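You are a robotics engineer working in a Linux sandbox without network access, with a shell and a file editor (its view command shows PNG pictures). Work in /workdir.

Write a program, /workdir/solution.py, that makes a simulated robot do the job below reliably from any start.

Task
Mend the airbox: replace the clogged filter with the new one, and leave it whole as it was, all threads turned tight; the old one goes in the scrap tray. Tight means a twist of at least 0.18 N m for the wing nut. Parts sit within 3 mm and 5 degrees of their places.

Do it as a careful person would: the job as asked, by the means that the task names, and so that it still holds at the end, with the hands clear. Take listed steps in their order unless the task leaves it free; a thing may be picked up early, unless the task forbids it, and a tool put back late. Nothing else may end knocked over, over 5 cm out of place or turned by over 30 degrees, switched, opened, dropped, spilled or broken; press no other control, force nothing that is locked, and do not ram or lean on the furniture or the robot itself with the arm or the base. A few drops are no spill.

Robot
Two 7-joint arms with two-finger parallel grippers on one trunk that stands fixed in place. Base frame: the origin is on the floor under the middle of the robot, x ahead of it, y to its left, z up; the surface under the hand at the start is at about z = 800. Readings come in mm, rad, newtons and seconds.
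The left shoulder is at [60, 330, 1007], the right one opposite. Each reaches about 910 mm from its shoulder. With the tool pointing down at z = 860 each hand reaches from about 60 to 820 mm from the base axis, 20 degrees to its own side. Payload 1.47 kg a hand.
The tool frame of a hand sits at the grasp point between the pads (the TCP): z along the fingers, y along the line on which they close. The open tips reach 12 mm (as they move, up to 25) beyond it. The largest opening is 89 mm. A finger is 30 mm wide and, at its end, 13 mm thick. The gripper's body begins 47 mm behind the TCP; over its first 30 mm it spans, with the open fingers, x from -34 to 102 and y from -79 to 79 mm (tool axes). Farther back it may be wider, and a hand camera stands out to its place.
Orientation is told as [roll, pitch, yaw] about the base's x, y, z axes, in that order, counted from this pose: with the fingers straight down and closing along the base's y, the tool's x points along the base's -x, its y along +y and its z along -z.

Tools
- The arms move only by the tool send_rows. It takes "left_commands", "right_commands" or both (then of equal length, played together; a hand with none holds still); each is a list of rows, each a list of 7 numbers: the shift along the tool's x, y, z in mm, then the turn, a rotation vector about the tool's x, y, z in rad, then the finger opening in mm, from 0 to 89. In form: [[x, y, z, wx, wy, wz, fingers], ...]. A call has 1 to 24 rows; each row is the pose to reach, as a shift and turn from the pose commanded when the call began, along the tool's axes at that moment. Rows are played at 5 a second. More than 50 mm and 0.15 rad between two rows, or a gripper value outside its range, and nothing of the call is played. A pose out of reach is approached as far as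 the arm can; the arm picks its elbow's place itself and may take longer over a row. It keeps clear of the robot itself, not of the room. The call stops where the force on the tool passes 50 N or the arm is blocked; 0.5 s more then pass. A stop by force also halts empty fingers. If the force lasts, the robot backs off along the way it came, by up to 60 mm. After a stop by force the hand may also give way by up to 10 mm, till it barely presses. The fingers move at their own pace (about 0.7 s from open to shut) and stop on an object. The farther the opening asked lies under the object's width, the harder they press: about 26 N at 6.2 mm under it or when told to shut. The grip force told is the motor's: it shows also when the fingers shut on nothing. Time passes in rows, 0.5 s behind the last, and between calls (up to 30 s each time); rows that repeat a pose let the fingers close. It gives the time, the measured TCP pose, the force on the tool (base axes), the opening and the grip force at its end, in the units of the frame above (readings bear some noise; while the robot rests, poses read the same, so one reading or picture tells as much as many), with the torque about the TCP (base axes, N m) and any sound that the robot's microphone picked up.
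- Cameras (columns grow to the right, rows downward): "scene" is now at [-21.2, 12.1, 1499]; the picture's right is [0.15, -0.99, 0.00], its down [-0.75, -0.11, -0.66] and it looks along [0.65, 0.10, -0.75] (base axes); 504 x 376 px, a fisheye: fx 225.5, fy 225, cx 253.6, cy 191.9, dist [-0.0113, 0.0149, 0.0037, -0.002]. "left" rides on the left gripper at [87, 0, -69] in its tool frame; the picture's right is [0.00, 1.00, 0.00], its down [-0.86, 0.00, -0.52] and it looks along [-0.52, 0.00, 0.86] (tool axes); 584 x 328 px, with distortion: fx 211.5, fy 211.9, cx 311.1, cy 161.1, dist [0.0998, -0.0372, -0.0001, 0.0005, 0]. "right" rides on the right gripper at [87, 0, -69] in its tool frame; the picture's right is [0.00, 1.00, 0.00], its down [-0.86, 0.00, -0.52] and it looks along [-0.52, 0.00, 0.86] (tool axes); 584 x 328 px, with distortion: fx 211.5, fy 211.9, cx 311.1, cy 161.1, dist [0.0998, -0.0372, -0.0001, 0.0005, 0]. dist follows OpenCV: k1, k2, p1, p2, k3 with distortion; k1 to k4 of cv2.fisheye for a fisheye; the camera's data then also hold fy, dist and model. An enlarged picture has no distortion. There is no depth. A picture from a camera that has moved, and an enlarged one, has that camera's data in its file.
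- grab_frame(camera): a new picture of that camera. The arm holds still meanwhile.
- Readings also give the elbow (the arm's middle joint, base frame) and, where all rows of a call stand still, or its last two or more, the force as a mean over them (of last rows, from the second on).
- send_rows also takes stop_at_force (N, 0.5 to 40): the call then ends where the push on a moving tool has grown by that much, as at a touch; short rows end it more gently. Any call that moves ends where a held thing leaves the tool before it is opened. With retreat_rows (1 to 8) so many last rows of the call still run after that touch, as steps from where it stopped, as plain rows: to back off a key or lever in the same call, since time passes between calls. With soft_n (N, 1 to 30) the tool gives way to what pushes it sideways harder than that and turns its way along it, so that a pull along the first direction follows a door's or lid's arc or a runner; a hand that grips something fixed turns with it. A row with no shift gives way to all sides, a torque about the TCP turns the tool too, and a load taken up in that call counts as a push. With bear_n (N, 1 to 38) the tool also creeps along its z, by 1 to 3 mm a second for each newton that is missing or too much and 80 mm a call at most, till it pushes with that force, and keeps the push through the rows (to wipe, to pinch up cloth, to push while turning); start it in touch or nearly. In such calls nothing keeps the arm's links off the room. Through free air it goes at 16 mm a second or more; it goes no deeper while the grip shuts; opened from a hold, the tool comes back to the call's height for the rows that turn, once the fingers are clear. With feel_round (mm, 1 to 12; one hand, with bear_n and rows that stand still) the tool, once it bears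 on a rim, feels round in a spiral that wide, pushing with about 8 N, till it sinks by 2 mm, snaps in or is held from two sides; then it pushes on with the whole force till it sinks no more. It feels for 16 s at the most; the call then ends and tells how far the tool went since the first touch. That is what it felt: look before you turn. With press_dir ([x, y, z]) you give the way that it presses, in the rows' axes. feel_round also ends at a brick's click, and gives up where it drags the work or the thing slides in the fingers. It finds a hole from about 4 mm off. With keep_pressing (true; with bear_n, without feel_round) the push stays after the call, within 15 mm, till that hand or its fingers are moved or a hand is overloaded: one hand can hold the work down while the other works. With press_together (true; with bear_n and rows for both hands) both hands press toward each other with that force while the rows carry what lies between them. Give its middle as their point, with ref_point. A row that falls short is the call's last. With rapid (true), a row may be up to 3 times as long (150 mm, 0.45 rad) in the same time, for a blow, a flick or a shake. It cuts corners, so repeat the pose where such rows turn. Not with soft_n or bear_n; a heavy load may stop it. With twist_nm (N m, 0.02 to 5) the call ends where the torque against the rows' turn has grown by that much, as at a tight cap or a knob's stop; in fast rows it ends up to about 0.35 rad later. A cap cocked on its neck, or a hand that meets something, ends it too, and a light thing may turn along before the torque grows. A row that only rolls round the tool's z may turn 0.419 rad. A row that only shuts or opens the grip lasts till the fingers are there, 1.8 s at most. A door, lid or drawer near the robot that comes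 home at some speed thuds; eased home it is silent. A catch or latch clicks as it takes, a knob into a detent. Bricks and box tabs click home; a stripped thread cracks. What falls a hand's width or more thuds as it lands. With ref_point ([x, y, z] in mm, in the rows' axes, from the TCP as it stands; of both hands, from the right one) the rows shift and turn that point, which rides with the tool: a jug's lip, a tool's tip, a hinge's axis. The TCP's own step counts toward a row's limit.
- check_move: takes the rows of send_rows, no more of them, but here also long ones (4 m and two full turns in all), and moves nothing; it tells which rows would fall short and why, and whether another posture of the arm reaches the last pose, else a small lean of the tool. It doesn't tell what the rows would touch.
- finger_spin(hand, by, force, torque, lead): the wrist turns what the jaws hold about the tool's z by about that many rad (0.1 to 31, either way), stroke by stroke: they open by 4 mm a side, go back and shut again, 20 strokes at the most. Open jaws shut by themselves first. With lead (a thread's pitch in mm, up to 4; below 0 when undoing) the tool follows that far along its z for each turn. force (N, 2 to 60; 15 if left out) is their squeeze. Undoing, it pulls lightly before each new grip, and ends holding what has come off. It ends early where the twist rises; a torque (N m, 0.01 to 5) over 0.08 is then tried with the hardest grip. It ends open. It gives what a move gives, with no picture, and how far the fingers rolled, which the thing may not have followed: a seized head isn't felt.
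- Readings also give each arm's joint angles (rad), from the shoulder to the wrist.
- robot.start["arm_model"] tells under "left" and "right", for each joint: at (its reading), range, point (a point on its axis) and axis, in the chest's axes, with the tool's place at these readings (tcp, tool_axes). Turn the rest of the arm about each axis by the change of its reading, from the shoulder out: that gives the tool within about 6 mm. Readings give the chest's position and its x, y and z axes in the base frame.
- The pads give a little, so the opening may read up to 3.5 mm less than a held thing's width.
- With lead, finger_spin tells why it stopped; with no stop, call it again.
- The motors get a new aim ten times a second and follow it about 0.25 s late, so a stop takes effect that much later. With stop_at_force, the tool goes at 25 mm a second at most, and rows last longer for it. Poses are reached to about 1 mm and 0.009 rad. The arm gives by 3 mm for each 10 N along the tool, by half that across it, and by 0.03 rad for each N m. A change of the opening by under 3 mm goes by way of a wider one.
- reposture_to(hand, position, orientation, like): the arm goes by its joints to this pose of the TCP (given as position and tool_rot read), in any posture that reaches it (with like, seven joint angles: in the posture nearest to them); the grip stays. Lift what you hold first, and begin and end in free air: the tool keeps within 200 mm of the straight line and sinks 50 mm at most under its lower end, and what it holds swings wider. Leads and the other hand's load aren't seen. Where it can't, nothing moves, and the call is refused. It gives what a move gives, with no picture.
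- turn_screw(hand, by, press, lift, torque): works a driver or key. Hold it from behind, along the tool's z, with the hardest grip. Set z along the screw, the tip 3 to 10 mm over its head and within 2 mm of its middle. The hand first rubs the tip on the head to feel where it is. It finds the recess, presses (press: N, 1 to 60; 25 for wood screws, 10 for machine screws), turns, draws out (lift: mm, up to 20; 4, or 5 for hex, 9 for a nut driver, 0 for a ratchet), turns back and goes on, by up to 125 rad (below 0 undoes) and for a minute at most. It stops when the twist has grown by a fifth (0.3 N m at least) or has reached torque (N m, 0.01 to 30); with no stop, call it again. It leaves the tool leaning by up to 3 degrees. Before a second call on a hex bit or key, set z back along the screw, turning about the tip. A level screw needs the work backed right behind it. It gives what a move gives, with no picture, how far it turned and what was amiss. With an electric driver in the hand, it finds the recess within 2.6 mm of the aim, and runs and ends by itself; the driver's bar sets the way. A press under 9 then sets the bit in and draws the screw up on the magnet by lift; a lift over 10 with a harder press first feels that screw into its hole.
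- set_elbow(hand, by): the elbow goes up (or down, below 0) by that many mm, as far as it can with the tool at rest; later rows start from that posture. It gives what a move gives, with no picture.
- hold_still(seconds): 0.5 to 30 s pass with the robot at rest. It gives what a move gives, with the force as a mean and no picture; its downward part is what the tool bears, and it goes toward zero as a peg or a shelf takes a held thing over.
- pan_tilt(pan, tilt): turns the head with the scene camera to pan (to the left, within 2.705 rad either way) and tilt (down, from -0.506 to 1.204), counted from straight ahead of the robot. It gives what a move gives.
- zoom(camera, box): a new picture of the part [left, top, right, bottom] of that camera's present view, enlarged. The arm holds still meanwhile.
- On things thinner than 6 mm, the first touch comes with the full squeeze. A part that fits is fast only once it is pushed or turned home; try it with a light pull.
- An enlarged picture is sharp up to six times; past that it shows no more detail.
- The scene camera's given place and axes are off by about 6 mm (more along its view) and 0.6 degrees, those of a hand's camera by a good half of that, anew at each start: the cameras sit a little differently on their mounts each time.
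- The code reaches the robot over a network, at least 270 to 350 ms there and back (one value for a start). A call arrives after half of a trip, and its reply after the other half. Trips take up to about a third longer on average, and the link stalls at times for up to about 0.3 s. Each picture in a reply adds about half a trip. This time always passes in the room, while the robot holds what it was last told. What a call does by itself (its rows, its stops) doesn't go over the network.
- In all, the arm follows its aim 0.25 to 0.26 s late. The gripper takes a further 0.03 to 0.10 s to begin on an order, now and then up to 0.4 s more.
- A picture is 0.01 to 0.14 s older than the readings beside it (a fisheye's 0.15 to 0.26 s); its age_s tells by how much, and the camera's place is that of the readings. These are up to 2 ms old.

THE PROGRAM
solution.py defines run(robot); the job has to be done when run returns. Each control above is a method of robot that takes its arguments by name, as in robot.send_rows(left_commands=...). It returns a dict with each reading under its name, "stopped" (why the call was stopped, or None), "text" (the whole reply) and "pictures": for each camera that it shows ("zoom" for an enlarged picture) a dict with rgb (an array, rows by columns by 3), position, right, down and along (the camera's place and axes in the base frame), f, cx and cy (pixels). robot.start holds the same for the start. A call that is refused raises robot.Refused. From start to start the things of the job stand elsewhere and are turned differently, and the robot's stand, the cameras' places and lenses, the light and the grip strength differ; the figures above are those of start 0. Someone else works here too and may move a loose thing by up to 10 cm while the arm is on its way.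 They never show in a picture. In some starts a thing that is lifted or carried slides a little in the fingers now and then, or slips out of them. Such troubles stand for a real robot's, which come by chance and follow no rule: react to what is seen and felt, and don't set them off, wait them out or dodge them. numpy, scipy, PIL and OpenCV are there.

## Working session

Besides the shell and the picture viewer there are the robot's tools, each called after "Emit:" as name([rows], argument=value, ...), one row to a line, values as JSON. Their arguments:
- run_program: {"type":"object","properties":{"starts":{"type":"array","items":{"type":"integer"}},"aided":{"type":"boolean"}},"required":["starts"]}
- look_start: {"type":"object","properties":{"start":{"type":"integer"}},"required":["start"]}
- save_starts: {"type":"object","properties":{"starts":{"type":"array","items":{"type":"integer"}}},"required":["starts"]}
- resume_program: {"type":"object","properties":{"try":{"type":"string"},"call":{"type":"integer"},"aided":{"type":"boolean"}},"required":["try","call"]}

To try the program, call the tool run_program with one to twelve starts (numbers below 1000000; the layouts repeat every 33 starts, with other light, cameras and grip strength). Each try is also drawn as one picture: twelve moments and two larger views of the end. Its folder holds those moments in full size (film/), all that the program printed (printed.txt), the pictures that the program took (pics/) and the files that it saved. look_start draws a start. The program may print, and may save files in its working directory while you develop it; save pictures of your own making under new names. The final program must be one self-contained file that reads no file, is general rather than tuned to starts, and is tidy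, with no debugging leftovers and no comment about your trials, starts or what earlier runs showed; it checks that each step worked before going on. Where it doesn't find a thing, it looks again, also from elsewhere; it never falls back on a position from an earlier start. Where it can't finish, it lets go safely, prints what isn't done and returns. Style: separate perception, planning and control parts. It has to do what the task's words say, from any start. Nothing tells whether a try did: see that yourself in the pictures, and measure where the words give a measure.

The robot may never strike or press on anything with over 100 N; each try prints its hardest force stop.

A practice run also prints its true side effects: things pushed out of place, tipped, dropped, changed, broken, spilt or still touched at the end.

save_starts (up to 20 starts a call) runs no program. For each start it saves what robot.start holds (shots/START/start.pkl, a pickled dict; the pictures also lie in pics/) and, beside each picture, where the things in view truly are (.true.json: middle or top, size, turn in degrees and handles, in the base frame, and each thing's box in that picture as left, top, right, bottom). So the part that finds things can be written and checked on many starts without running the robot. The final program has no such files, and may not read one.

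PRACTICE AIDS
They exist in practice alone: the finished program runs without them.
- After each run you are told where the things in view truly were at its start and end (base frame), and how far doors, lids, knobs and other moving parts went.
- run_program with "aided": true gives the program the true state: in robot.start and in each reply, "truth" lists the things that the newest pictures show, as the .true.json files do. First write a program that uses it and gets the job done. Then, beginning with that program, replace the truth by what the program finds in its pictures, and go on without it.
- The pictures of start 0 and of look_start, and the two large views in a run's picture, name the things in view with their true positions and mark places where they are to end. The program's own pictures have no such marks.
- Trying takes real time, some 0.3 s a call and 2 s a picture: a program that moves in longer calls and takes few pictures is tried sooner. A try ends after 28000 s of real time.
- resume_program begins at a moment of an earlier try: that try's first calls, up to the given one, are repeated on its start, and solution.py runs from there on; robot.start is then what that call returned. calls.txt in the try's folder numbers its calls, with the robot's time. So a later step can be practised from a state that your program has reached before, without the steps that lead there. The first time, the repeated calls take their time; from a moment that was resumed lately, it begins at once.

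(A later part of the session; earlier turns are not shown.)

```bash
cd /workdir; cat src/d_plan.py
```

```text
# ================================================================ planning

@dataclass
class Grip:
    """A way of holding a part."""
    width: float            # of the part between the pads
    opening: float          # of the fingers as they come
    floor: float            # how far above the part's foot the finger tips end
    most_tilt: float        # of the tool against the part's axis
    most_offset: float      # of the part's axis from the middle of the pads, when the tool is tilted
    spins: tuple = tuple(np.radians(np.arange(0, 360, 15)))
    cost: float = 0.0


BY_HUB = Grip(15, 42, 2, 0.53, 11, (0, np.pi))
BY_WING_TIPS = Grip(36.6, 52, 3, 0.71, 9, (-np.pi / 2, np.pi / 2), cost=70)
BY_BOSS = Grip(36.6, 62, 63, 0.9, 9)
BY_TOP_END = Grip(56, 82, 33, 1.05, 6)
GRIPS = {NUT: [BY_HUB, BY_WING_TIPS], COVER: [BY_BOSS], NEW_FILTER: [BY_TOP_END], OLD_FILTER: [BY_TOP_END]}


@dataclass
class Hold:
    part: Part
    grip: Grip
    tool: np.ndarray        # the tool's pose in the part's frame

    def tool_at(self, frame):
        return frame @ self.tool

    def part_at(self, tool):
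        return tool @ inverse(self.tool)


TRAVEL_HEIGHT = 90.0    # above the bench: over every loose thing, wherever it has got to
MOST_STRETCH = 0.978    # of the arm's full length
MOST_WIND = 2.65        # of the wrist, either way


def tool_rotation(spin, tilt=0.0):
    """Fingers down, turned about the vertical; a positive tilt lifts the camera's side."""
    return turn(spin * UP) @ turn((0, tilt, 0)) @ FINGERS_DOWN


def spin_and_lean(tool):
    """Splits a tool's turn into one about the vertical and a level rotation vector that follows it."""
    whole = Rotation.from_matrix(tool[:3, :3] @ FINGERS_DOWN)
    spin = 2 * np.arctan2(*whole.as_quat()[2:])
    return spin, (whole * Rotation.from_rotvec(-spin * UP)).as_rotvec()


def grasp(part, grip, spin=0.0, tilt=0.0):
    rotation, tip = tool_rotation(spin, tilt), finger_tip(grip.width)
    offset = np.clip(-24 * tilt, -grip.most_offset, grip.most_offset)
    tool = pose(-rotation @ (offset, 0, tip - min(10, (part.height - grip.floor) / 2)), rotation)
    return Hold(part, grip, raised(tool, grip.floor - carry(tool, [(-15, 0, tip), (15, 0, tip)])[:, 2].min()))


def hand_cloud(opening):
    """Points on the fingers, knuckles, body, camera and wrist, in the tool's frame."""
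    tip, side = finger_tip(opening), opening / 2
    grids = [((-15, -7, 0, 7, 15), (side, side + 6, side + 12), (tip, tip - 20)),
             ((-16, -8, 0, 8, 16), (side + 18, side + 25), (tip - 16, -30)),
             (np.linspace(-20, 20, 5), (60, 70, 80), (-47, -65, -85)),
             (np.linspace(-35, 35, 8), np.linspace(0, 54, 7), (-47,)),
             (np.linspace(-42, 42, 6), np.linspace(0, 54, 4), (-65, -85, -105, -130)),
             (np.linspace(44, 104, 7), (0, 10, 20), (-47, -75, -105)),
             ((-52, 52), (0, 18, 36), (-160, -190, -220, -250))]
    half = np.array([point for grid in grids for point in itertools.product(*grid)])
    return np.concatenate([half, half * (1, -1, 1)])


class Reach:
    """What an arm can reach, worked out from the robot's own model of it."""

    def __init__(self, model, chest):
        points, axes = np.array(model["point"]), np.array(model["axis"])
        wrist = np.array(model["tool_axes"]) @ (points[5] - model["tcp"])
        self.shoulder = points[0] + chest
        self.behind, self.aside = -wrist[2], np.hypot(*wrist[:2])
        self.length = np.linalg.norm(points[3] - points[0]) + np.linalg.norm(points[5] - points[3])
        self.first_sense, self.last_sense = np.sign(axes[0, 2]), -np.sign(axes[6] @ model["tool_axes"][2])

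    def bearing(self, point):
        return np.arctan2(*(point - self.shoulder)[1::-1])

    def stretch(self, tool):
        """The wrist's distance from the shoulder as a share of the arm's length."""
        line = tool[:3, 3] - self.behind * tool[:3, 2] - self.shoulder
        along = line @ tool[:3, 2]
        return np.hypot(along, np.sqrt(line @ line - along ** 2) - self.aside) / self.length

    def wind(self, tool):
        """The wrist's turn from its middle, where the camera is on the far side."""
        return wrap(spin_and_lean(tool)[0] - self.bearing(tool[:3, 3]) - np.pi)

    def spin_for(self, point, wind):
        return self.bearing(point) + np.pi + wind

    def allows(self, tool):
        return 0.3 < self.stretch(tool) < MOST_STRETCH and abs(self.wind(tool)) < MOST_WIND

    def posture(self, tool):
        """Rough joint angles with the arm in one upright plane and the elbow up."""
        stretch = self.stretch(tool)
        return [self.first_sense * self.bearing(tool[:3, 3]), 1.8 * stretch - 1.15, 0.0, 2.4 * stretch - 0.5, 0.0,
                1.2, self.last_sense * self.wind(tool)]

    def looking_at(self, point, distance, wind=0.0, tilt=0.0):
        """A pose with the fingers aimed at a point, leaning outward as far as the arm needs."""
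        across = heading(self.bearing(point) - np.pi / 2)
        for lean in np.arange(tilt, 1.1, 0.08):
            rotation = turn(lean * across) @ tool_rotation(self.spin_for(point, wind))
            tool = pose(point - distance * rotation[:, 2], rotation)
            if self.allows(tool):
                return tool
        return None

    def between(self, start, end, count):
        """Poses on the straight line, with the wrist turning the way that stays within its range."""
        leans = [spin_and_lean(tool)[1] for tool in (start, end)]
        spins = [self.spin_for(tool[:3, 3], self.wind(tool)) for tool in (start, end)]
        return [pose(start[:3, 3] + share * (end[:3, 3] - start[:3, 3]),
                     turn(leans[0] + share * (leans[1] - leans[0])) @ tool_rotation(np.interp(share, (0, 1), spins)))
                for share in np.linspace(0, 1, count)]


class Skyline:
    """A map of the heights of what stands on the bench."""

    CELL, HALF = 2.0, 520.0

    def __init__(self, centre, things):
        self.bench, self.corner = centre[2], centre[:2] - self.HALF
        size = int(2 * self.HALF / self.CELL)
        self._grown = {0: np.zeros((size, size), np.float32)}
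        for part, frame in things:
            points = carry(frame, part.cloud)
            cells = np.clip((points[:, :2] - self.corner) / self.CELL + 0.5, 1, size - 2).astype(int)
            np.maximum.at(self._grown[0], (cells[:, 1], cells[:, 0]), points[:, 2] - self.bench)

    def headroom(self, points, gap):
        """How far the points are above everything that stands within `gap` of them."""
        if gap not in self._grown:
            width = 2 * int(gap / self.CELL) + 1
            self._grown[gap] = cv2.dilate(self._grown[0], cv2.getStructuringElement(cv2.MORPH_ELLIPSE, (width, width)))
        tops = self.bench + sample(self._grown[gap], (points[:, :2] - self.corner) / self.CELL)
        return np.min(points[:, 2] - tops)


@dataclass
class Place:
    frame: np.ndarray
    cost: float = 0.0
    turn_cost: float = 8.0      # for each rad by which the part is turned from that pose


def cheapest_first(options):
    return sorted((option for option in options if option[0] < np.inf), key=lambda option: option[0])


class Planner:
    """Chooses grasps, places and routes for one arm, among the things as last seen."""

    def __init__(self, reach, bench):
        self.reach, self.bench = reach, bench

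    def skyline(self, without=None):
        things = self.bench.things(without) + [(BOX_FITTINGS, self.bench.box)]
        return Skyline(self.bench.box[:3, 3], things)

    def route(self, start, end, cloud, skyline):
        """Up, over everything on the way, to above the end."""
        count = 2 + int(max(apart(start, end) / 12, abs(self.reach.wind(end) - self.reach.wind(start)) / 0.12))
        line = self.reach.between(start, end, count)
        heights = []
        for tool in line:
            points = carry(tool, cloud)
            lift = max(17 - skyline.headroom(points, 14), skyline.bench + TRAVEL_HEIGHT - points[:, 2].min(), 0)
            heights.append(tool[2, 3] + lift)
        heights = np.minimum(np.maximum.accumulate(heights), np.maximum.accumulate(heights[::-1])[::-1])
        return [at_height(tool, z) for tool, z in zip(line, heights)]

    def hand_cost(self, tool, cloud, skyline):
        """How awkward a pose of the hand is; infinite where it won't do."""
        points = carry(tool, cloud)
        stretch = self.reach.stretch(raised(tool, max(0, skyline.bench + TRAVEL_HEIGHT - points[:, 2].min())))
        if stretch > MOST_STRETCH or skyline.headroom(points, 4) < 0 or not self.reach.allows(tool):
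            return np.inf
        low = points[points[:, 2] < skyline.bench + 170]
        straying = np.linalg.norm(low[:, :2] - self.bench.box[:2, 3], axis=1).max(initial=0)
        return (40 * (skyline.headroom(points, 10) < 0) + 15 * (skyline.headroom(points, 22) < 0)
                + 0.6 * max(0, straying - 250) + 500 * max(0, stretch - 0.94) + 4 * abs(self.reach.wind(tool)))

    def grasps(self, part, frame, skyline):
        """(cost, hold) for each way of gripping the part where it is, the best first."""
        options = []
        for grip in GRIPS[part]:
            cloud = hand_cloud(grip.opening)
            for spin, tilt in itertools.product(grip.spins, np.radians(np.arange(-50, 61, 10))):
                hold = grasp(part, grip, spin, tilt)
                tool = hold.tool_at(frame)
                if abs(tilt) <= grip.most_tilt and abs(tool[2, 1]) < 0.3 and tool[2, 2] < -0.4:
                    cost = grip.cost + 50 * abs(tilt) / grip.most_tilt + 10 * (tilt < 0) + 100 * abs(tool[2, 1])
                    options.append((cost + self.hand_cost(tool, cloud, skyline), hold))
        return cheapest_first(options)

    def placings(self, hold, places, skyline):
        """(cost, the part's pose) for each place and turn at which it can be let go, the best first."""
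        options, cloud = [], hand_cloud(hold.grip.opening)
        for place, angle in itertools.product(places, np.radians(np.arange(-150, 181, 30))):
            frame = place.frame @ upright((0, 0, 0), angle)
            cost = place.cost + place.turn_cost * abs(wrap(angle, hold.part.period or 2 * np.pi))
            options.append((cost + self.hand_cost(hold.tool_at(frame), cloud, skyline), frame))
        return cheapest_first(options)

    def carry_route(self, start, hold, goal, skyline):
        """The tool's route with the part in hand, or None where it leaves the arm's reach."""
        cloud = np.concatenate([hand_cloud(hold.grip.width), carry(inverse(hold.tool), hold.part.cloud[::2])])
        route = self.route(start, hold.tool_at(goal), cloud, skyline)
        return route if all(self.reach.stretch(tool) < MOST_STRETCH + 0.008 for tool in route) else None

    def choose_grasp(self, part, frame, places):
        """The hold that suits both taking the part and putting it down, or None."""
        skyline = self.skyline(without=part)
        best_cost, best = np.inf, None
        for grasp_cost, hold in self.grasps(part, frame, skyline)[:60]:
            if grasp_cost + min((place.cost for place in places), default=np.inf) >= best_cost:
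                break
            for cost, goal in self.placings(hold, places, skyline)[:3]:
                if grasp_cost + cost < best_cost and self.carry_route(hold.tool_at(frame), hold, goal, skyline):
                    best_cost, best = grasp_cost + cost, hold
        return best

    def choose_place(self, tool, hold, places):
        """The part's pose at the best of the places, and the route to above it."""
        skyline = self.skyline(without=hold.part)
        for _, goal in self.placings(hold, places, skyline):
            route = self.carry_route(tool, hold, goal, skyline)
            if route:
                return goal, route
        return None, None

    def free_spots(self, part, yaw):
        """Bare places on the bench near the airbox, spread round it."""
        bench, skyline, spots = self.bench, self.skyline(without=part), []
        for distance, angle in itertools.product(np.arange(95, 200, 10), np.radians(np.arange(0, 360, 10))):
            offset = distance * heading(angle)
            point = bench.box[:3, 3] + offset
            # With its wings toward the shoulder, the nut can be taken with the hand leaning outward.
            frame = upright(point, self.reach.bearing(point) if part is NUT else yaw)
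            points = carry(raised(frame, 1), part.cloud * (1, 1, 0))
            rim = min(reach - offset @ outward for outward, reach in bench.edges) - part.radius
            if rim < 30 or skyline.headroom(points, 14) < 0 or any(apart(frame, bad) < 50 for bad in bench.bad_spots):
                continue
            crowding = sum(max(0, other.radius + part.radius + 70 - apart(frame, place))
                           for other, place in bench.places.items()
                           if other is not part and other is not TRAY and not bench.on_stud(place))
            stretch = self.reach.stretch(pose(point + (TRAVEL_HEIGHT + part.height) * UP, FINGERS_DOWN))
            cost = (0.5 * distance + 0.8 * max(0, 90 - rim) + 1.2 * crowding + 25 * (skyline.headroom(points, 30) < 0)
                    + 100 * clutter(bench.views, point, part.radius + 15)
                    + 400 * max(0, stretch - 0.94) + 150 * max(0, stretch - 0.8))
            spots.append((cost, Place(frame, cost, 40 if part is NUT else 300)))
        chosen = []
        for _, spot in cheapest_first(spots):
            if all(apart(spot.frame, other.frame) > 35 for other in chosen):
                chosen.append(spot)
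        return chosen[:8]
```

```bash
cd /workdir; sed -n 1,380p src/e_control.py
```

```text
# ================================================================ control

BENCH_HEIGHT = 800.0
PITCH = 1.0             # of the stud's thread
TIGHT = 0.38            # N m: twice what the job asks, for the wrist's reading is noisy
SURE = 0.36             # the likeness from which a part counts as seen
SEATS = {OLD_FILTER: FILTER_SEAT, NEW_FILTER: FILTER_SEAT, COVER: COVER_SEAT, NUT: NUT_LOOSE}
FIRST_TOUCH = {NEW_FILTER: 42.0, COVER: 65.0, NUT: 122.0}   # a part's height where it may miss and meet something
THREADED = {NEW_FILTER: 33.0, COVER: 54.0, NUT: 116.5}      # and the height that it gets to only on the stud


class Trouble(Exception):
    """The job can't go on."""


class Astray(Trouble):
    """A part isn't where it was expected: look for it and try again."""


class OutOfReach(Trouble):
    """The working arm has no way to take a part where it has to go."""


class Stuck(Trouble):
    """A part doesn't come off the stud."""


class Bench:
    """What is known of the bench and the things on it."""

    def __init__(self):
        self.box = None
        self.places = {}
        self.edges, self.views, self.bad_spots = [], [], []

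    @property
    def height(self):
        return self.box[2, 3]

    def things(self, without=None):
        return [(OPEN_BOX, self.box)] + [(part, frame) for part, frame in self.places.items() if part is not without]

    def seat(self, height, yaw=0.0):
        return upright(self.box[:3, 3] + height * UP, yaw)

    def on_stud(self, frame):
        return np.linalg.norm(carry(inverse(frame), self.box[:3, 3] + 90 * UP)[:2]) < 14 and tilt_of(frame) < 0.6

    def move_box(self, box):
        """Notes a better estimate of the airbox's pose; what is on its stud goes along."""
        shift = box[:3, 3] - self.box[:3, 3]
        self.places = {part: shifted(frame, shift * self.on_stud(frame)) for part, frame in self.places.items()}
        self.box = box

    def airbox(self):
        """The airbox's shape with what sits in it now."""
        for part in (COVER, NEW_FILTER, OLD_FILTER):
            if part in self.places and self.on_stud(self.places[part]):
                return assembly("airbox", (OPEN_BOX, 0), (part, SEATS[part]))
        return OPEN_BOX

    def in_tray(self, part, frame):
        x, y, z = carry(inverse(self.places[TRAY]), carry(frame, part.height / 2 * UP))
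        return abs(x) < 55 and abs(y) < 45 and z < 9 + part.height / 2

    def at_rest(self, frame):
        """A measured pose, made exactly upright and put on the bench where it nearly is so."""
        if tilt_of(frame) < 0.07:
            frame = upright(frame[:3, 3], yaw_of(frame))
            if frame[2, 3] < self.height + 3:
                return at_height(frame, self.height)
        return frame


class Arm:
    """One arm with its gripper and camera. It keeps track of the pose that it last asked for."""

    def __init__(self, robot, side):
        self.robot, self.side = robot, side
        self.reach = Reach(robot.start["arm_model"][side], np.array(robot.start["chest position"]))
        self.read(robot.start)
        self.aim, self.grip = self.measured, min(self.opening, 89.0)
        self.hold = None        # of the part that the fingers carry
        self.picture = robot.start["pictures"][side]
        self.mount = inverse(self.measured) @ View.given_frame(self.picture)

    def read(self, reply):
        rotation = Rotation.from_euler("xyz", reply[f"{self.side}_tool_rot"]).as_matrix() @ FINGERS_DOWN
        self.measured = pose(reply[f"{self.side}_position"], rotation)
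        self.opening, self.joints = reply[f"{self.side}_opening"], reply[f"{self.side}_joint angles"]
        self.force, self.torque = (np.array(reply[f"{self.side}_{name}"]) for name in ("wrist_force", "torque"))

    def send(self, rows, **options):
        """Plays rows; tells whether they were played to the end."""
        rows = [[float(value) for value in row] for row in rows]
        reply = self.robot.send_rows(**{f"{self.side}_commands": rows}, **options)
        self.read(reply)
        self.grip = rows[-1][6]
        self.aim = self.aim @ pose(rows[-1][:3], turn(rows[-1][3:6]))
        whole = not reply["stopped"] and "out of reach" not in reply["text"]
        if not whole or "bear_n" in options:
            self.aim = self.measured
        return whole

    def follow(self, goals, pace=36.0, grip=None, **options):
        """Moves through poses on straight lines, by `pace` mm a row at most; tells whether it got there."""
        grip = self.grip if grip is None else grip
        corners = [self.aim, *goals]
        legs = list(zip(corners, corners[1:]))
        lengths = [max(np.linalg.norm(end[:3, 3] - start[:3, 3]) / pace,
                       np.linalg.norm(turn_between(start, end)) / 0.125, 1e-6) for start, end in legs]
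        marks = np.concatenate([[0], np.cumsum(lengths)])
        stations = []
        for mark in np.linspace(0, marks[-1], int(np.ceil(marks[-1])) + 1)[1:]:
            index = min(np.searchsorted(marks, mark), len(legs)) - 1
            (start, end), share = legs[index], (mark - marks[index]) / lengths[index]
            stations.append(pose(start[:3, 3] + share * (end[:3, 3] - start[:3, 3]),
                                 start[:3, :3] @ turn(share * turn_between(start, end))))
        for first in range(0, len(stations), 24):
            rows = [[*carry(inverse(self.aim), station[:3, 3]), *turn_between(self.aim, station), grip]
                    for station in stations[first:first + 24]]
            if not self.send(rows, **options):
                return False
        return True

    def set_grip(self, opening):
        self.send([[0, 0, 0, 0, 0, 0, opening]] * 2)

    def reposture(self, tool, like):
        angles = Rotation.from_matrix(tool[:3, :3] @ FINGERS_DOWN).as_euler("xyz")
        reply = self.robot.reposture_to(hand=self.side, position=tool[:3, 3].tolist(), orientation=angles.tolist(),
                                        like=[float(angle) for angle in like])
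        self.read(reply)
        self.aim = self.measured if reply["stopped"] else tool

    def settle(self, tool):
        """A small move to an exact pose. It also rids the tracked pose of what stops have left in it."""
        try:
            self.reposture(tool, self.joints)
        except self.robot.Refused:
            self.follow([tool])

    def unfold_at(self, point, wind):
        """Goes by the joints to a pose high above the bench, in a posture that leaves every joint room."""
        tool = pose(point, tool_rotation(self.reach.spin_for(point, wind)))
        try:
            self.reposture(tool, self.reach.posture(tool))
        except self.robot.Refused:
            self.follow([at_height(self.aim, max(point[2], self.aim[2, 3]))])
            self.follow(self.reach.between(self.aim, tool, 12))

    def stand_aside(self):
        point = self.reach.shoulder + (250, 200 * np.sign(self.reach.shoulder[1]), 190)
        self.unfold_at(point, np.clip(self.reach.wind(self.aim), -2, 2))

    def view_of(self, picture, tool):
        return View(picture, tool @ self.mount, [(fingers(self.opening), tool)])

    def overview(self):
        return self.view_of(self.robot.grab_frame(camera=self.side)["pictures"][self.side], self.aim)

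    def close_up(self, point, radius):
        """An enlarged picture of the ball round a point."""
        wide = self.view_of(self.picture, self.aim)
        half = np.clip(1.1 * radius * wide.pixels_per_mm(point), 40, (wide.size - 2) / 2)
        middle = np.clip(wide.project(point), half, wide.size - 1 - half)
        box = [int(value) for value in (*(middle - half), *(middle + half))]
        return self.view_of(self.robot.zoom(camera=self.side, box=box)["pictures"]["zoom"], self.aim)


class Lookout:
    """Finds things with the cameras, moving the head and the working arm to see them."""

    def __init__(self, robot, bench):
        self.robot, self.bench = robot, bench

    def first_views(self, arms):
        """Sets of views of the bench: those of the start, then the head's with the arms out of the way."""
        yield [View(self.robot.start["pictures"]["scene"])] + [arm.view_of(arm.picture, arm.aim) for arm in arms]
        for arm in arms:
            arm.stand_aside()
        for pan in (0.2, -0.5, 0.9):
            self.robot.pan_tilt(pan=pan, tilt=0.85)
            yield [View(self.robot.grab_frame(camera="scene")["pictures"]["scene"])] + [arm.overview() for arm in arms]

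    def find_all(self, arms):
        """The rough places of the airbox, the new filter and the tray."""
        bench = self.bench
        for views in self.first_views(arms):
            if bench.box is None:
                bench.box = self.best_of(views, CLOSED_BOX, upright((550, 100, BENCH_HEIGHT)), 480)
            for part in (NEW_FILTER, TRAY):
                if bench.box is not None and part not in bench.places:
                    frame = self.best_of(views, part, bench.seat(0), 360)
                    if frame is not None:
                        bench.places[part] = frame
            if len(bench.places) == 2:
                return
        raise Trouble("can't see the airbox, the new filter and the tray")

    @staticmethod
    def best_of(views, part, rest, reach):
        sighting = agreed([one for view in views for one in search(view, part, rest, reach) if one.score > 0.28])
        return sighting.frame if sighting and sighting.score > 2 * SURE else None

    def measure(self, arm, part, guess, reach=12.0, slack=(5, 5, 1, 0.004, 0.004)):
        """Looks closely at a part near a pose. Gives its pose, or None where it isn't there."""
        others = self.bench.things(without=part)
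        if arm.hold:
            others.append((arm.hold.part, arm.hold.part_at(arm.aim)))
        view = arm.close_up(carry(guess, part.height / 2 * UP), np.hypot(part.radius, part.height / 2) + reach)
        slack = (*slack, 0.2 * bool(part.period or tilt_of(guess) > 0.1))
        starts = [guess] + [one.frame for one in search(view, part, guess, reach, others, count=2)]
        frames = [refine([view], part, start, slack, others, reach=2.0) for start in starts]
        scores = np.array([likeness(view, part, frame, others)[0] for frame in frames])
        best = np.argmax(scores + 0.04 * (np.arange(len(scores)) == 0))
        return frames[best] if scores[best] > SURE else None

    @staticmethod
    def in_hand(arm):
        """The hold as it is now; unchanged where the part doesn't show between the fingers."""
        hold, part = arm.hold, arm.hold.part
        view = arm.close_up(carry(hold.part_at(arm.aim), part.height / 2 * UP), part.radius + part.height / 4 + 10)
        sighting = search_in_hand(arm.view_of(view.picture, np.eye(4)), part, inverse(hold.tool))
        return Hold(part, hold.grip, inverse(sighting.frame)) if sighting.score > 0.25 else hold

    def rests(self, part, near):
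        """The ways in which a part may stand or lie on the bench near a point."""
        point = np.array([*near[:2], self.bench.height])
        yield upright(point)
        if part in (NEW_FILTER, OLD_FILTER, COVER):
            yield pose(point + part.radius * UP, turn((0, np.pi / 2, 0)))

    def spot(self, arm, part, near, reach):
        """Seeks a part from where the hand is. Gives its pose, or None."""
        bench = self.bench
        if part in SEATS and np.linalg.norm((near - bench.box[:3, 3])[:2]) < 90:
            frame = self.measure(arm, part, bench.seat(SEATS[part]), slack=(3, 3, 6, 0.1, 0.1))
            if frame is not None:
                return frame
        others = bench.things(without=part)
        view = arm.close_up(np.array([*near[:2], bench.height + 20]), reach + part.radius)
        twins = [frame for other, frame in others if {part, other} == {NEW_FILTER, OLD_FILTER}]
        for rest in self.rests(part, near):
            for sighting in search(view, part, rest, reach, others):
                if sighting.score > 0.22 and all(apart(sighting.frame, twin) > 30 for twin in twins):
                    frame = self.measure(arm, part, sighting.frame, slack=loose_slack(part))
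                    if frame is not None:
                        return frame
        return None


def loose_slack(part):
    """How far a roughly known pose may be off. The tray can only stand flat on the bench."""
    return (9, 9, 0.5, 0, 0) if part is TRAY else (9, 9, 6, 0.05, 0.05)


class Mechanic:
    """Does the steps of the job with one arm at a time, and checks each by sight and feel."""

    def __init__(self, robot):
        self.arms = [Arm(robot, side) for side in ("left", "right")]
        self.bench = Bench()
        self.lookout = Lookout(robot, self.bench)
        self.arm = self.planner = None

    # ---- getting about

    def travel(self, tool, grip):
        """Takes the empty hand over everything to above a pose."""
        arm = self.arm
        route = self.planner.route(arm.aim, tool, hand_cloud(max(grip, arm.opening)), self.planner.skyline())
        if not (arm.follow(route[:1]) and arm.follow(route, grip=grip)):
            self.unfold_toward(tool[:3, 3], arm.reach.wind(tool))
            if not arm.follow([raised(route[-1], 30), route[-1]], grip=grip):
                raise OutOfReach("the arm can't get to where it has to work")

    def unfold_toward(self, point, wind):
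        reach = self.arm.reach
        start = reach.shoulder + 420 * heading(reach.bearing(point))
        self.arm.unfold_at(np.array([*start[:2], self.bench.height + 320]), wind)

    def look_from(self, point, distance, wind=0.0, tilt=0.0):
        """Aims the hand at a point; tells whether the arm could."""
        tool = self.arm.reach.looking_at(point, distance, wind, tilt)
        if tool is None:
            return False
        try:
            self.travel(tool, 89)
        except OutOfReach:
            return False
        return True

    def lower(self, tool, force=4.0, gently=10.0):
        """Goes down to a pose, slowly over its last part. Tells whether it met something first."""
        arm = self.arm
        if arm.aim[2, 3] > tool[2, 3] + gently + 1:
            if not arm.follow([raised(tool, gently)], pace=5, stop_at_force=force + 2):
                return True
        return not arm.follow([tool], pace=2, stop_at_force=force)

    def withdraw(self):
        self.look_from(self.bench.box[:3, 3], 300, tilt=0.4)

    # ---- finding things

    def get_ready(self):
        """Finds the things and chooses the arm that reaches them best."""
        bench = self.bench
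        self.lookout.find_all(self.arms)
        bench.places.update({part: bench.seat(SEATS[part]) for part in (COVER, OLD_FILTER)})

        def strain(arm):
            distances = [np.linalg.norm((frame[:3, 3] - arm.reach.shoulder)[:2])
                         for frame in (bench.box, bench.places[NEW_FILTER], bench.places[TRAY])]
            return max(np.array(distances) / (660, 830, 790))

        self.work_with(min(self.arms, key=strain))
        for part in (NEW_FILTER, TRAY):
            self.find(part)
        bench.places[NUT] = bench.seat(NUT_SEAT)

    def work_with(self, arm):
        if self.arm:
            self.withdraw()
        self.arm, self.planner = arm, Planner(arm.reach, self.bench)
        self.idle_arm().stand_aside()
        self.unfold_toward(self.bench.box[:3, 3], np.copysign(2.2, arm.reach.wind(arm.aim)))
        self.survey()

    def idle_arm(self):
        return next(arm for arm in self.arms if arm is not self.arm)

    def survey(self):
        """Looks at the airbox from all round: that shows the camera's mount, the stud and the bench's edges."""
        arm, bench, airbox = self.arm, self.bench, self.bench.airbox()
        side = np.sign(arm.reach.wind(arm.aim))
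        tools, seen, pictures = [], [], []
        for wind, distance, tilt in ((2.4, 130, 0), (2.4, 65, 0), (1.2, 65, 0), (0, 65, 0), (0, 90, 0.45),
                                     (0, 130, 0), (-1.2, 65, 0), (-2.4, 65, 0), (-2.4, 130, 0)):
            if not tools:
                distance = 130
            if not self.look_from(carry(bench.box, 110 * UP), distance, side * wind, tilt):
                continue
            pictures.append((arm.overview().picture, arm.aim))
            view = arm.close_up(carry(bench.box, 65 * UP), 75 if tools else 130)
            guess = bench.box if tools else next((one.frame for one in search(view, airbox, bench.box, 55)), bench.box)
            frame = refine([view], airbox, nearest_turn(guess, bench.box), (8, 8, 8, 0.02, 0.02, 0.1), reach=4)
            if likeness(view, airbox, frame)[0] > SURE:
                tools.append(arm.aim)
                seen.append(inverse(view.frame) @ frame)
                mount, box = calibrate(arm.mount, tools, seen, frame, BENCH_HEIGHT)
                bench.move_box(box)
        if len(tools) < 4:
            raise Trouble("can't make out the airbox from close by")
        arm.mount = mount
        bench.views = [arm.view_of(picture, tool) for picture, tool in pictures]
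        bench.edges = bench_edges(bench.views, bench.box[:3, 3])

    def find(self, part):
        """Looks for a part near where it was last known, then from other sides and farther round."""
        bench, arm = self.bench, self.arm
        centre = np.array([*bench.places[part][:2, 3], bench.height])
        around = [centre + 170 * heading(angle) for angle in np.radians(np.arange(0, 360, 60))]
        around = [point for point in around if np.linalg.norm(point - bench.box[:3, 3]) < 330]
        for near, wind in [(centre, 0), (centre, 1.9), (centre, -1.9)] + [(point, 0) for point in around]:
            if not self.look_from(near, 215, wind):
                continue
            frame = self.lookout.spot(arm, part, near, 125)
            if frame is not None and self.look_from(carry(frame, part.height / 2 * UP), 100 + part.radius, wind / 2):
                frame = self.lookout.measure(arm, part, frame, slack=loose_slack(part))
            if frame is not None:
                bench.places[part] = bench.at_rest(frame)
                return
        raise Trouble(f"can't find the {part.name}")

    def find_loose_things(self):
        for part, frame in list(self.bench.places.items()):
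            if not self.bench.on_stud(frame):
                self.find(part)
```

```bash
cd /workdir; sed -n 380,760p src/e_control.py
```

```text
                self.find(part)

    def confirm(self, part, **options):
        """Measures a part where it should be."""
        guess = self.bench.places[part]
        frame = self.lookout.measure(self.arm, part, guess, **options)
        if frame is None:
            raise Astray(f"the {part.name} isn't where it was")
        self.bench.places[part] = nearest_turn(frame, guess) if part.period else frame
        return self.bench.places[part]

    # ---- moving things

    def bring(self, part, places, arrived):
        """Takes a part to one of the places, again and again till it is seen to have arrived."""
        for _ in range(9):
            if arrived(self.bench.places[part]):
                return
            try:
                self.take(part, places)
                self.put(places)
                self.confirm(part, slack=(5, 5, 4, 0.05, 0.05))
            except Astray:
                self.find(part)
            except OutOfReach:
                if self.arm.hold:
                    self.put(self.parking(part))
                elif self.plan_grasp(part, places, Planner(self.idle_arm().reach, self.bench)):
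                    self.work_with(self.idle_arm())
                else:
                    self.take(part, self.parking(part))
                    self.put(self.parking(part))
        raise Trouble(f"the {part.name} doesn't get to its place")

    def plan_grasp(self, part, places, planner):
        """The part's pose and the hold to take it with, or None. A lying filter can be taken by either end."""
        frame = self.bench.at_rest(self.bench.places[part])
        frames = [frame]
        if part in (NEW_FILTER, OLD_FILTER) and tilt_of(frame) > 1:
            frames = sorted([frame, frame @ pose(part.height * UP, FINGERS_DOWN)], key=tilt_of)
        for frame in frames:
            hold = planner.choose_grasp(part, frame, places(frame))
            if hold:
                return frame, hold
        return None

    def take(self, part, places):
        """Grips a part in a way that lets it be put in one of the places."""
        arm, bench = self.arm, self.bench
        for _ in range(4):
            plan = self.plan_grasp(part, places, self.planner)
            if plan is None:
                raise OutOfReach(f"no way to take the {part.name} and put it where it belongs")
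            planned, hold = plan
            bench.places[part], grip = planned, hold.grip
            self.travel(raised(hold.tool_at(planned), part.height - grip.floor + 12), grip.opening)
            arm.settle(arm.aim)
            frame = self.confirm(part)
            if apart(frame, planned) < 6 and np.linalg.norm(turn_between(frame, planned)) < 0.25:
                break
        else:
            raise Astray(f"the {part.name} doesn't stay put")
        tool = hold.tool_at(at_height(bench.at_rest(frame), planned[2, 3]))
        arm.follow([at_height(tool, arm.aim[2, 3])])
        if self.lower(tool, force=5, gently=0):
            arm.follow([raised(arm.aim, 40)])
            self.find_loose_things()
            raise Astray(f"the fingers met something on their way to the {part.name}")
        tool = at_height(hold.tool_at(bench.at_rest(self.confirm(part, reach=6))), arm.aim[2, 3])
        if apart(tool, arm.aim) > 1.2:
            arm.follow([tool], pace=3, stop_at_force=5)
        arm.set_grip(max(grip.width - 15, 0))
        if abs(arm.opening - grip.width + 0.5) > 3.5:
            arm.set_grip(grip.opening)
            raise Astray(f"the fingers didn't close on the {part.name}")
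        arm.hold = hold

    def carry_along(self, route, **options):
        """Moves with a part in hand; raises Astray where it has slipped out."""
        whole = self.arm.follow(route, **options)
        self.check_hold()
        return whole

    def check_hold(self):
        arm, hold = self.arm, self.arm.hold
        if arm.opening < hold.grip.width - 5:
            self.bench.places[hold.part], arm.hold = at_height(hold.part_at(arm.aim), self.bench.height), None
            raise Astray(f"the {hold.part.name} slipped out of the fingers")

    def release(self):
        """Opens the fingers and lifts them off the part."""
        arm, hold = self.arm, self.arm.hold
        arm.set_grip(hold.grip.opening)
        arm.hold = None
        arm.follow([raised(arm.aim, hold.part.height - hold.grip.floor + 14)], pace=20)

    def put(self, places):
        """Carries the held part to one of the places, sets it down by feel and lets go."""
        arm, bench, part = self.arm, self.bench, self.arm.hold.part
        if bench.on_stud(bench.places[part]) and not self.carry_along([raised(arm.aim, 10)], pace=4, stop_at_force=12):
            self.release()
            raise Stuck(f"the {part.name} doesn't come off")
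        for _ in range(5):
            goal, route = self.planner.choose_place(arm.aim, arm.hold, places(arm.hold.part_at(arm.aim)))
            if goal is None:
                break
            if not self.carry_along(route, pace=26):
                continue
            arm.hold = self.lookout.in_hand(arm)
            if self.fit(goal) if bench.on_stud(goal) else self.set_down(goal):
                bench.places[part], tool = goal, arm.hold.tool_at(goal)
                self.release()
                arm.settle(at_height(tool, arm.aim[2, 3]))
                return
        raise OutOfReach(f"can't set the {part.name} down where it belongs")

    def foot_height(self):
        return self.arm.hold.part_at(self.arm.measured)[2, 3] - self.bench.height

    def lower_part(self, frame, **options):
        touched = self.lower(self.arm.hold.tool_at(frame), **options)
        self.check_hold()
        return touched

    def tray_stayed(self):
        """Looks past the held part at the tray; tells whether it is still where it was."""
        arm, bench = self.arm, self.bench
        before = bench.places[TRAY]
        for rise in (0, 70):
            self.carry_along([raised(arm.aim, rise)])
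            now = self.lookout.measure(arm, TRAY, before, reach=115, slack=loose_slack(TRAY))
            if now is not None:
                bench.places[TRAY] = bench.at_rest(now)
                break
        return apart(before, bench.places[TRAY]) < 12

    def set_down(self, goal):
        """Lowers the held part onto the bench or into the tray; tells whether it stands there."""
        arm, bench = self.arm, self.bench
        if bench.in_tray(arm.hold.part, goal) and not self.tray_stayed():
            return False
        self.carry_along([at_height(arm.hold.tool_at(goal), arm.aim[2, 3])])
        if self.lower_part(raised(goal, -8), force=3, gently=16):
            floor = goal[2, 3] - bench.height
            if self.foot_height() > floor + 5:
                arm.hold = self.lookout.in_hand(arm)
            if self.foot_height() < floor + 6:
                return True
        bench.bad_spots.append(goal)
        return False

    def fit(self, goal):
        """Lowers the held part over the stud, feeling round for the hole; tells whether it went on."""
        arm, bench, part = self.arm, self.bench, self.arm.hold.part
        offsets = [np.zeros(3)] + [radius * heading(2 * np.pi * 2 * index / count)
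                                   for radius, count in ((1.3, 5), (2.6, 9)) for index in range(count)]
        self.carry_along([at_height(arm.hold.tool_at(goal), arm.aim[2, 3])])
        for offset in offsets:
            frame = shifted(goal, offset)
            above = arm.hold.tool_at(at_height(frame, bench.height + FIRST_TOUCH[part] + 5))
            self.carry_along([above], pace=12)
            arm.settle(above)
            if not self.lower_part(at_height(frame, bench.height + THREADED[part]), gently=99):
                for force in (4, 9):
                    self.lower_part(raised(frame, -5), force=force)
                    if self.foot_height() < SEATS[part] + 3:
                        break
                return True
            self.carry_along([at_height(arm.aim, above[2, 3])], pace=12)
            arm.hold = self.lookout.in_hand(arm)
            if self.foot_height() < FIRST_TOUCH[part]:
                return False
        return False

    def parking(self, part):
        return lambda frame: self.planner.free_spots(part, yaw_of(frame))

    def park(self, part):
        bench = self.bench
        self.bring(part, self.parking(part),
                   lambda frame: apart(frame, bench.box) > 70 + part.radius and tilt_of(frame) < 0.2
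                   and frame[2, 3] < bench.height + 5 and not bench.in_tray(part, frame))

    def scrap(self, part):
        def places(frame):
            tray = self.bench.places[TRAY]
            return [Place(upright(carry(tray, (x, y, 4)), yaw_of(frame)), 1.5 * np.hypot(x, y))
                    for x, y in ((0, 0), (20, 0), (-20, 0), (0, 12), (0, -12))]

        self.bring(part, places, lambda frame: self.bench.in_tray(part, frame))

    def seat(self, part):
        bench = self.bench

        def places(frame):
            if part is COVER:
                return [Place(bench.seat(COVER_SEAT), turn_cost=300)]
            return [Place(bench.seat(SEATS[part], yaw_of(frame)))]

        def arrived(frame):
            return (apart(frame, bench.box) < 3 and frame[2, 3] < bench.height + SEATS[part] + 3
                    and tilt_of(frame) < (0.2 if part is NUT else 0.045))

        self.bring(part, places, arrived)

    # ---- turning the nut

    def see_nut(self):
        """The nut's pose on the stud."""
        bench = self.bench
        expected = bench.places[NUT][2, 3] - bench.height
        for wind in (0.0, 1.2, -1.2):
            self.look_from(carry(bench.box, 110 * UP), 60, wind)
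            nut = self.lookout.measure(self.arm, NUT, bench.seat(expected), reach=3, slack=(1, 1, 3, 0.02, 0.02))
            if nut is not None and apart(nut, bench.box) < 4:
                height = np.clip(nut[2, 3] - bench.height, NUT_SEAT, NUT_LOOSE)
                return bench.seat(min((NUT_SEAT, NUT_LOOSE, height + 1.5), key=lambda z: abs(z - height)), yaw_of(nut))
        raise Astray("the wing nut isn't on the stud")

    def go_to_nut(self):
        """Puts the open fingers round the nut, along its wings."""
        arm, bench = self.arm, self.bench
        middle = bench.seat(0, arm.reach.spin_for(bench.box[:3, 3], 0))
        bench.places[NUT] = nearest_turn(self.see_nut(), middle)
        tool = grasp(NUT, BY_HUB).tool_at(bench.places[NUT])
        self.travel(raised(tool, 25), BY_HUB.opening)
        arm.settle(raised(tool, 25))
        if self.lower(tool, force=5, gently=0):
            raise Astray("the fingers can't get round the wing nut")

    def leave_nut(self):
        """Opens the fingers and lifts them off the nut, noting how it stands."""
        arm = self.arm
        nut = grasp(NUT, BY_HUB).part_at(arm.aim)
        self.bench.places[NUT] = self.bench.seat(np.clip(nut[2, 3] - self.bench.height, NUT_SEAT, NUT_LOOSE), yaw_of(nut))
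        arm.set_grip(max(BY_HUB.opening, arm.opening + 8))
        arm.follow([raised(arm.aim, 30)])

    def stroke(self, angle, press=0.0, **options):
        """Grips the nut and turns it along its thread; above 0 undoes. Tells whether it turned all the way."""
        count = 1 + int(abs(angle) / 0.4)
        rows = [[0, 0, 0, 0, 0, 0, 0]] * 2 + [[0, 0, press, 0, 0, 0, 0]] * bool(press)
        rows += [[0, 0, press - PITCH * part / (2 * np.pi), 0, 0, -part, 0]
                 for part in np.linspace(0, angle, count + 1)[1:]]
        whole = self.arm.send(rows + rows[-1:], **options)
        if abs(self.arm.opening - BY_HUB.width) > 4:
            raise Astray("the fingers don't hold the wing nut by its hub")
        return whole

    def wind_back(self, angle, rise=0.0):
        """Opens the fingers and turns them back for the next stroke."""
        rows = [[0, 0, -rise, 0, 0, -part, BY_HUB.opening] for part in np.linspace(0, angle, 2 + int(abs(angle) / 0.4))]
        self.arm.send([[0, 0, 0, 0, 0, 0, BY_HUB.opening]] * bool(rise) + rows)

    def nut_is_free(self):
        """Pulls lightly at the held nut."""
        self.arm.send([[0, 0, -4.5, 0, 0, 0, 0]] * 4)
        free = self.arm.force[2] > -2.8
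        self.arm.send([[0, 0, 4.5, 0, 0, 0, 0]])
        return free

    def unscrew(self):
        arm = self.arm
        top = grasp(NUT, BY_HUB).tool_at(self.bench.seat(NUT_LOOSE))[2, 3]
        for count in range(30):
            self.stroke(np.pi / 2 - arm.reach.wind(arm.aim))
            if (count % 4 == 3 or arm.aim[2, 3] > top - 0.4) and self.nut_is_free():
                return
            self.wind_back(-np.pi, rise=min(0, top - arm.aim[2, 3]))
        raise Stuck("the wing nut doesn't come loose")

    def start_thread(self):
        arm = self.arm
        self.stroke(-np.pi / 2 - arm.reach.wind(arm.aim), press=1.2, twist_nm=0.25)
        self.wind_back(np.pi, rise=1.2)
        for press in (1.2, 1.5, 1.8, 2.1, 2.4):
            self.stroke(-np.pi / 2 - arm.reach.wind(arm.aim), press=press, twist_nm=0.25)
            self.wind_back(np.pi, rise=press)
            arm.set_grip(0)
            if not self.nut_is_free():
                return
        raise Astray("the wing nut's thread doesn't catch")

    def screw_tight(self):
        arm = self.arm
        if self.bench.places[NUT][2, 3] > self.bench.height + NUT_LOOSE - 1:
            self.start_thread()
        for _ in range(24):
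            if not self.stroke(-np.pi / 2 - arm.reach.wind(arm.aim), twist_nm=0.22) and self.pull_tight():
                return
            self.wind_back(np.pi)
        raise Astray("the wing nut doesn't get tight")

    def pull_tight(self):
        """Turns on in small steps, reading the twist; False where the wrist has to go back first."""
        arm = self.arm
        while arm.reach.wind(arm.aim) > -2.5:
            if not arm.send([[0, 0, 0, 0, 0, 0.11, 0]] * 3):
                return False
            if arm.torque[2] > TIGHT:
                arm.send([[0, 0, 0, 0, 0, 0.02, 0]] * 3)
                if arm.torque[2] > TIGHT - 0.05:
                    return True
        return False

    def turn_nut(self, action):
        self.go_to_nut()
        try:
            action()
        finally:
            self.leave_nut()

    # ---- the job

    def remove_nut(self):
        for _ in range(4):
            try:
                if self.bench.on_stud(self.bench.places[NUT]):
                    self.turn_nut(self.unscrew)
                    self.bench.places[NUT] = self.see_nut()
                self.park(NUT)
                return
            except (Astray, Stuck):
                self.find(NUT)
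        raise Trouble("the wing nut doesn't come off")

    def refit_nut(self):
        for _ in range(4):
            try:
                self.seat(NUT)
                self.turn_nut(self.screw_tight)
                if self.see_nut()[2, 3] < self.bench.height + NUT_SEAT + 4.5:
                    return
                self.remove_nut()
            except Astray:
                self.find(NUT)
        raise Trouble("the wing nut doesn't get tight on the cover")

    def check_scrap(self):
        """Makes sure that the clogged filter is still in the tray."""
        for part in (TRAY, OLD_FILTER):
            self.find(part)
        self.scrap(OLD_FILTER)

    def let_go(self):
        """Sets down whatever is held and takes the hand clear."""
        if self.arm is None:
            return
        if self.arm.hold:
            with suppress(Trouble):
                self.put(self.parking(self.arm.hold.part))
        if self.arm.hold:
            self.lower(self.arm.hold.tool_at(self.bench.places[self.arm.hold.part]), force=3)
            self.release()
        self.withdraw()


def run(robot):
    mechanic = Mechanic(robot)
    steps = [("find the things", mechanic.get_ready),
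             ("take off the wing nut", mechanic.remove_nut),
             ("take off the cover", lambda: mechanic.park(COVER)),
             ("put the clogged filter in the scrap tray", lambda: mechanic.scrap(OLD_FILTER)),
             ("put in the new filter", lambda: mechanic.seat(NEW_FILTER)),
             ("put the cover back", lambda: mechanic.seat(COVER)),
             ("put the wing nut back and turn it tight", mechanic.refit_nut),
             ("check that the clogged filter is in the tray", mechanic.check_scrap)]
    for index, (_, step) in enumerate(steps):
        try:
            step()
        except (Trouble, robot.Refused) as trouble:
            print(f"Stopped: {trouble}. Not done: {'; '.join(name for name, _ in steps[index:])}.")
            break
    else:
        print("The airbox is mended.")
    with suppress(robot.Refused):
        mechanic.let_go()
```

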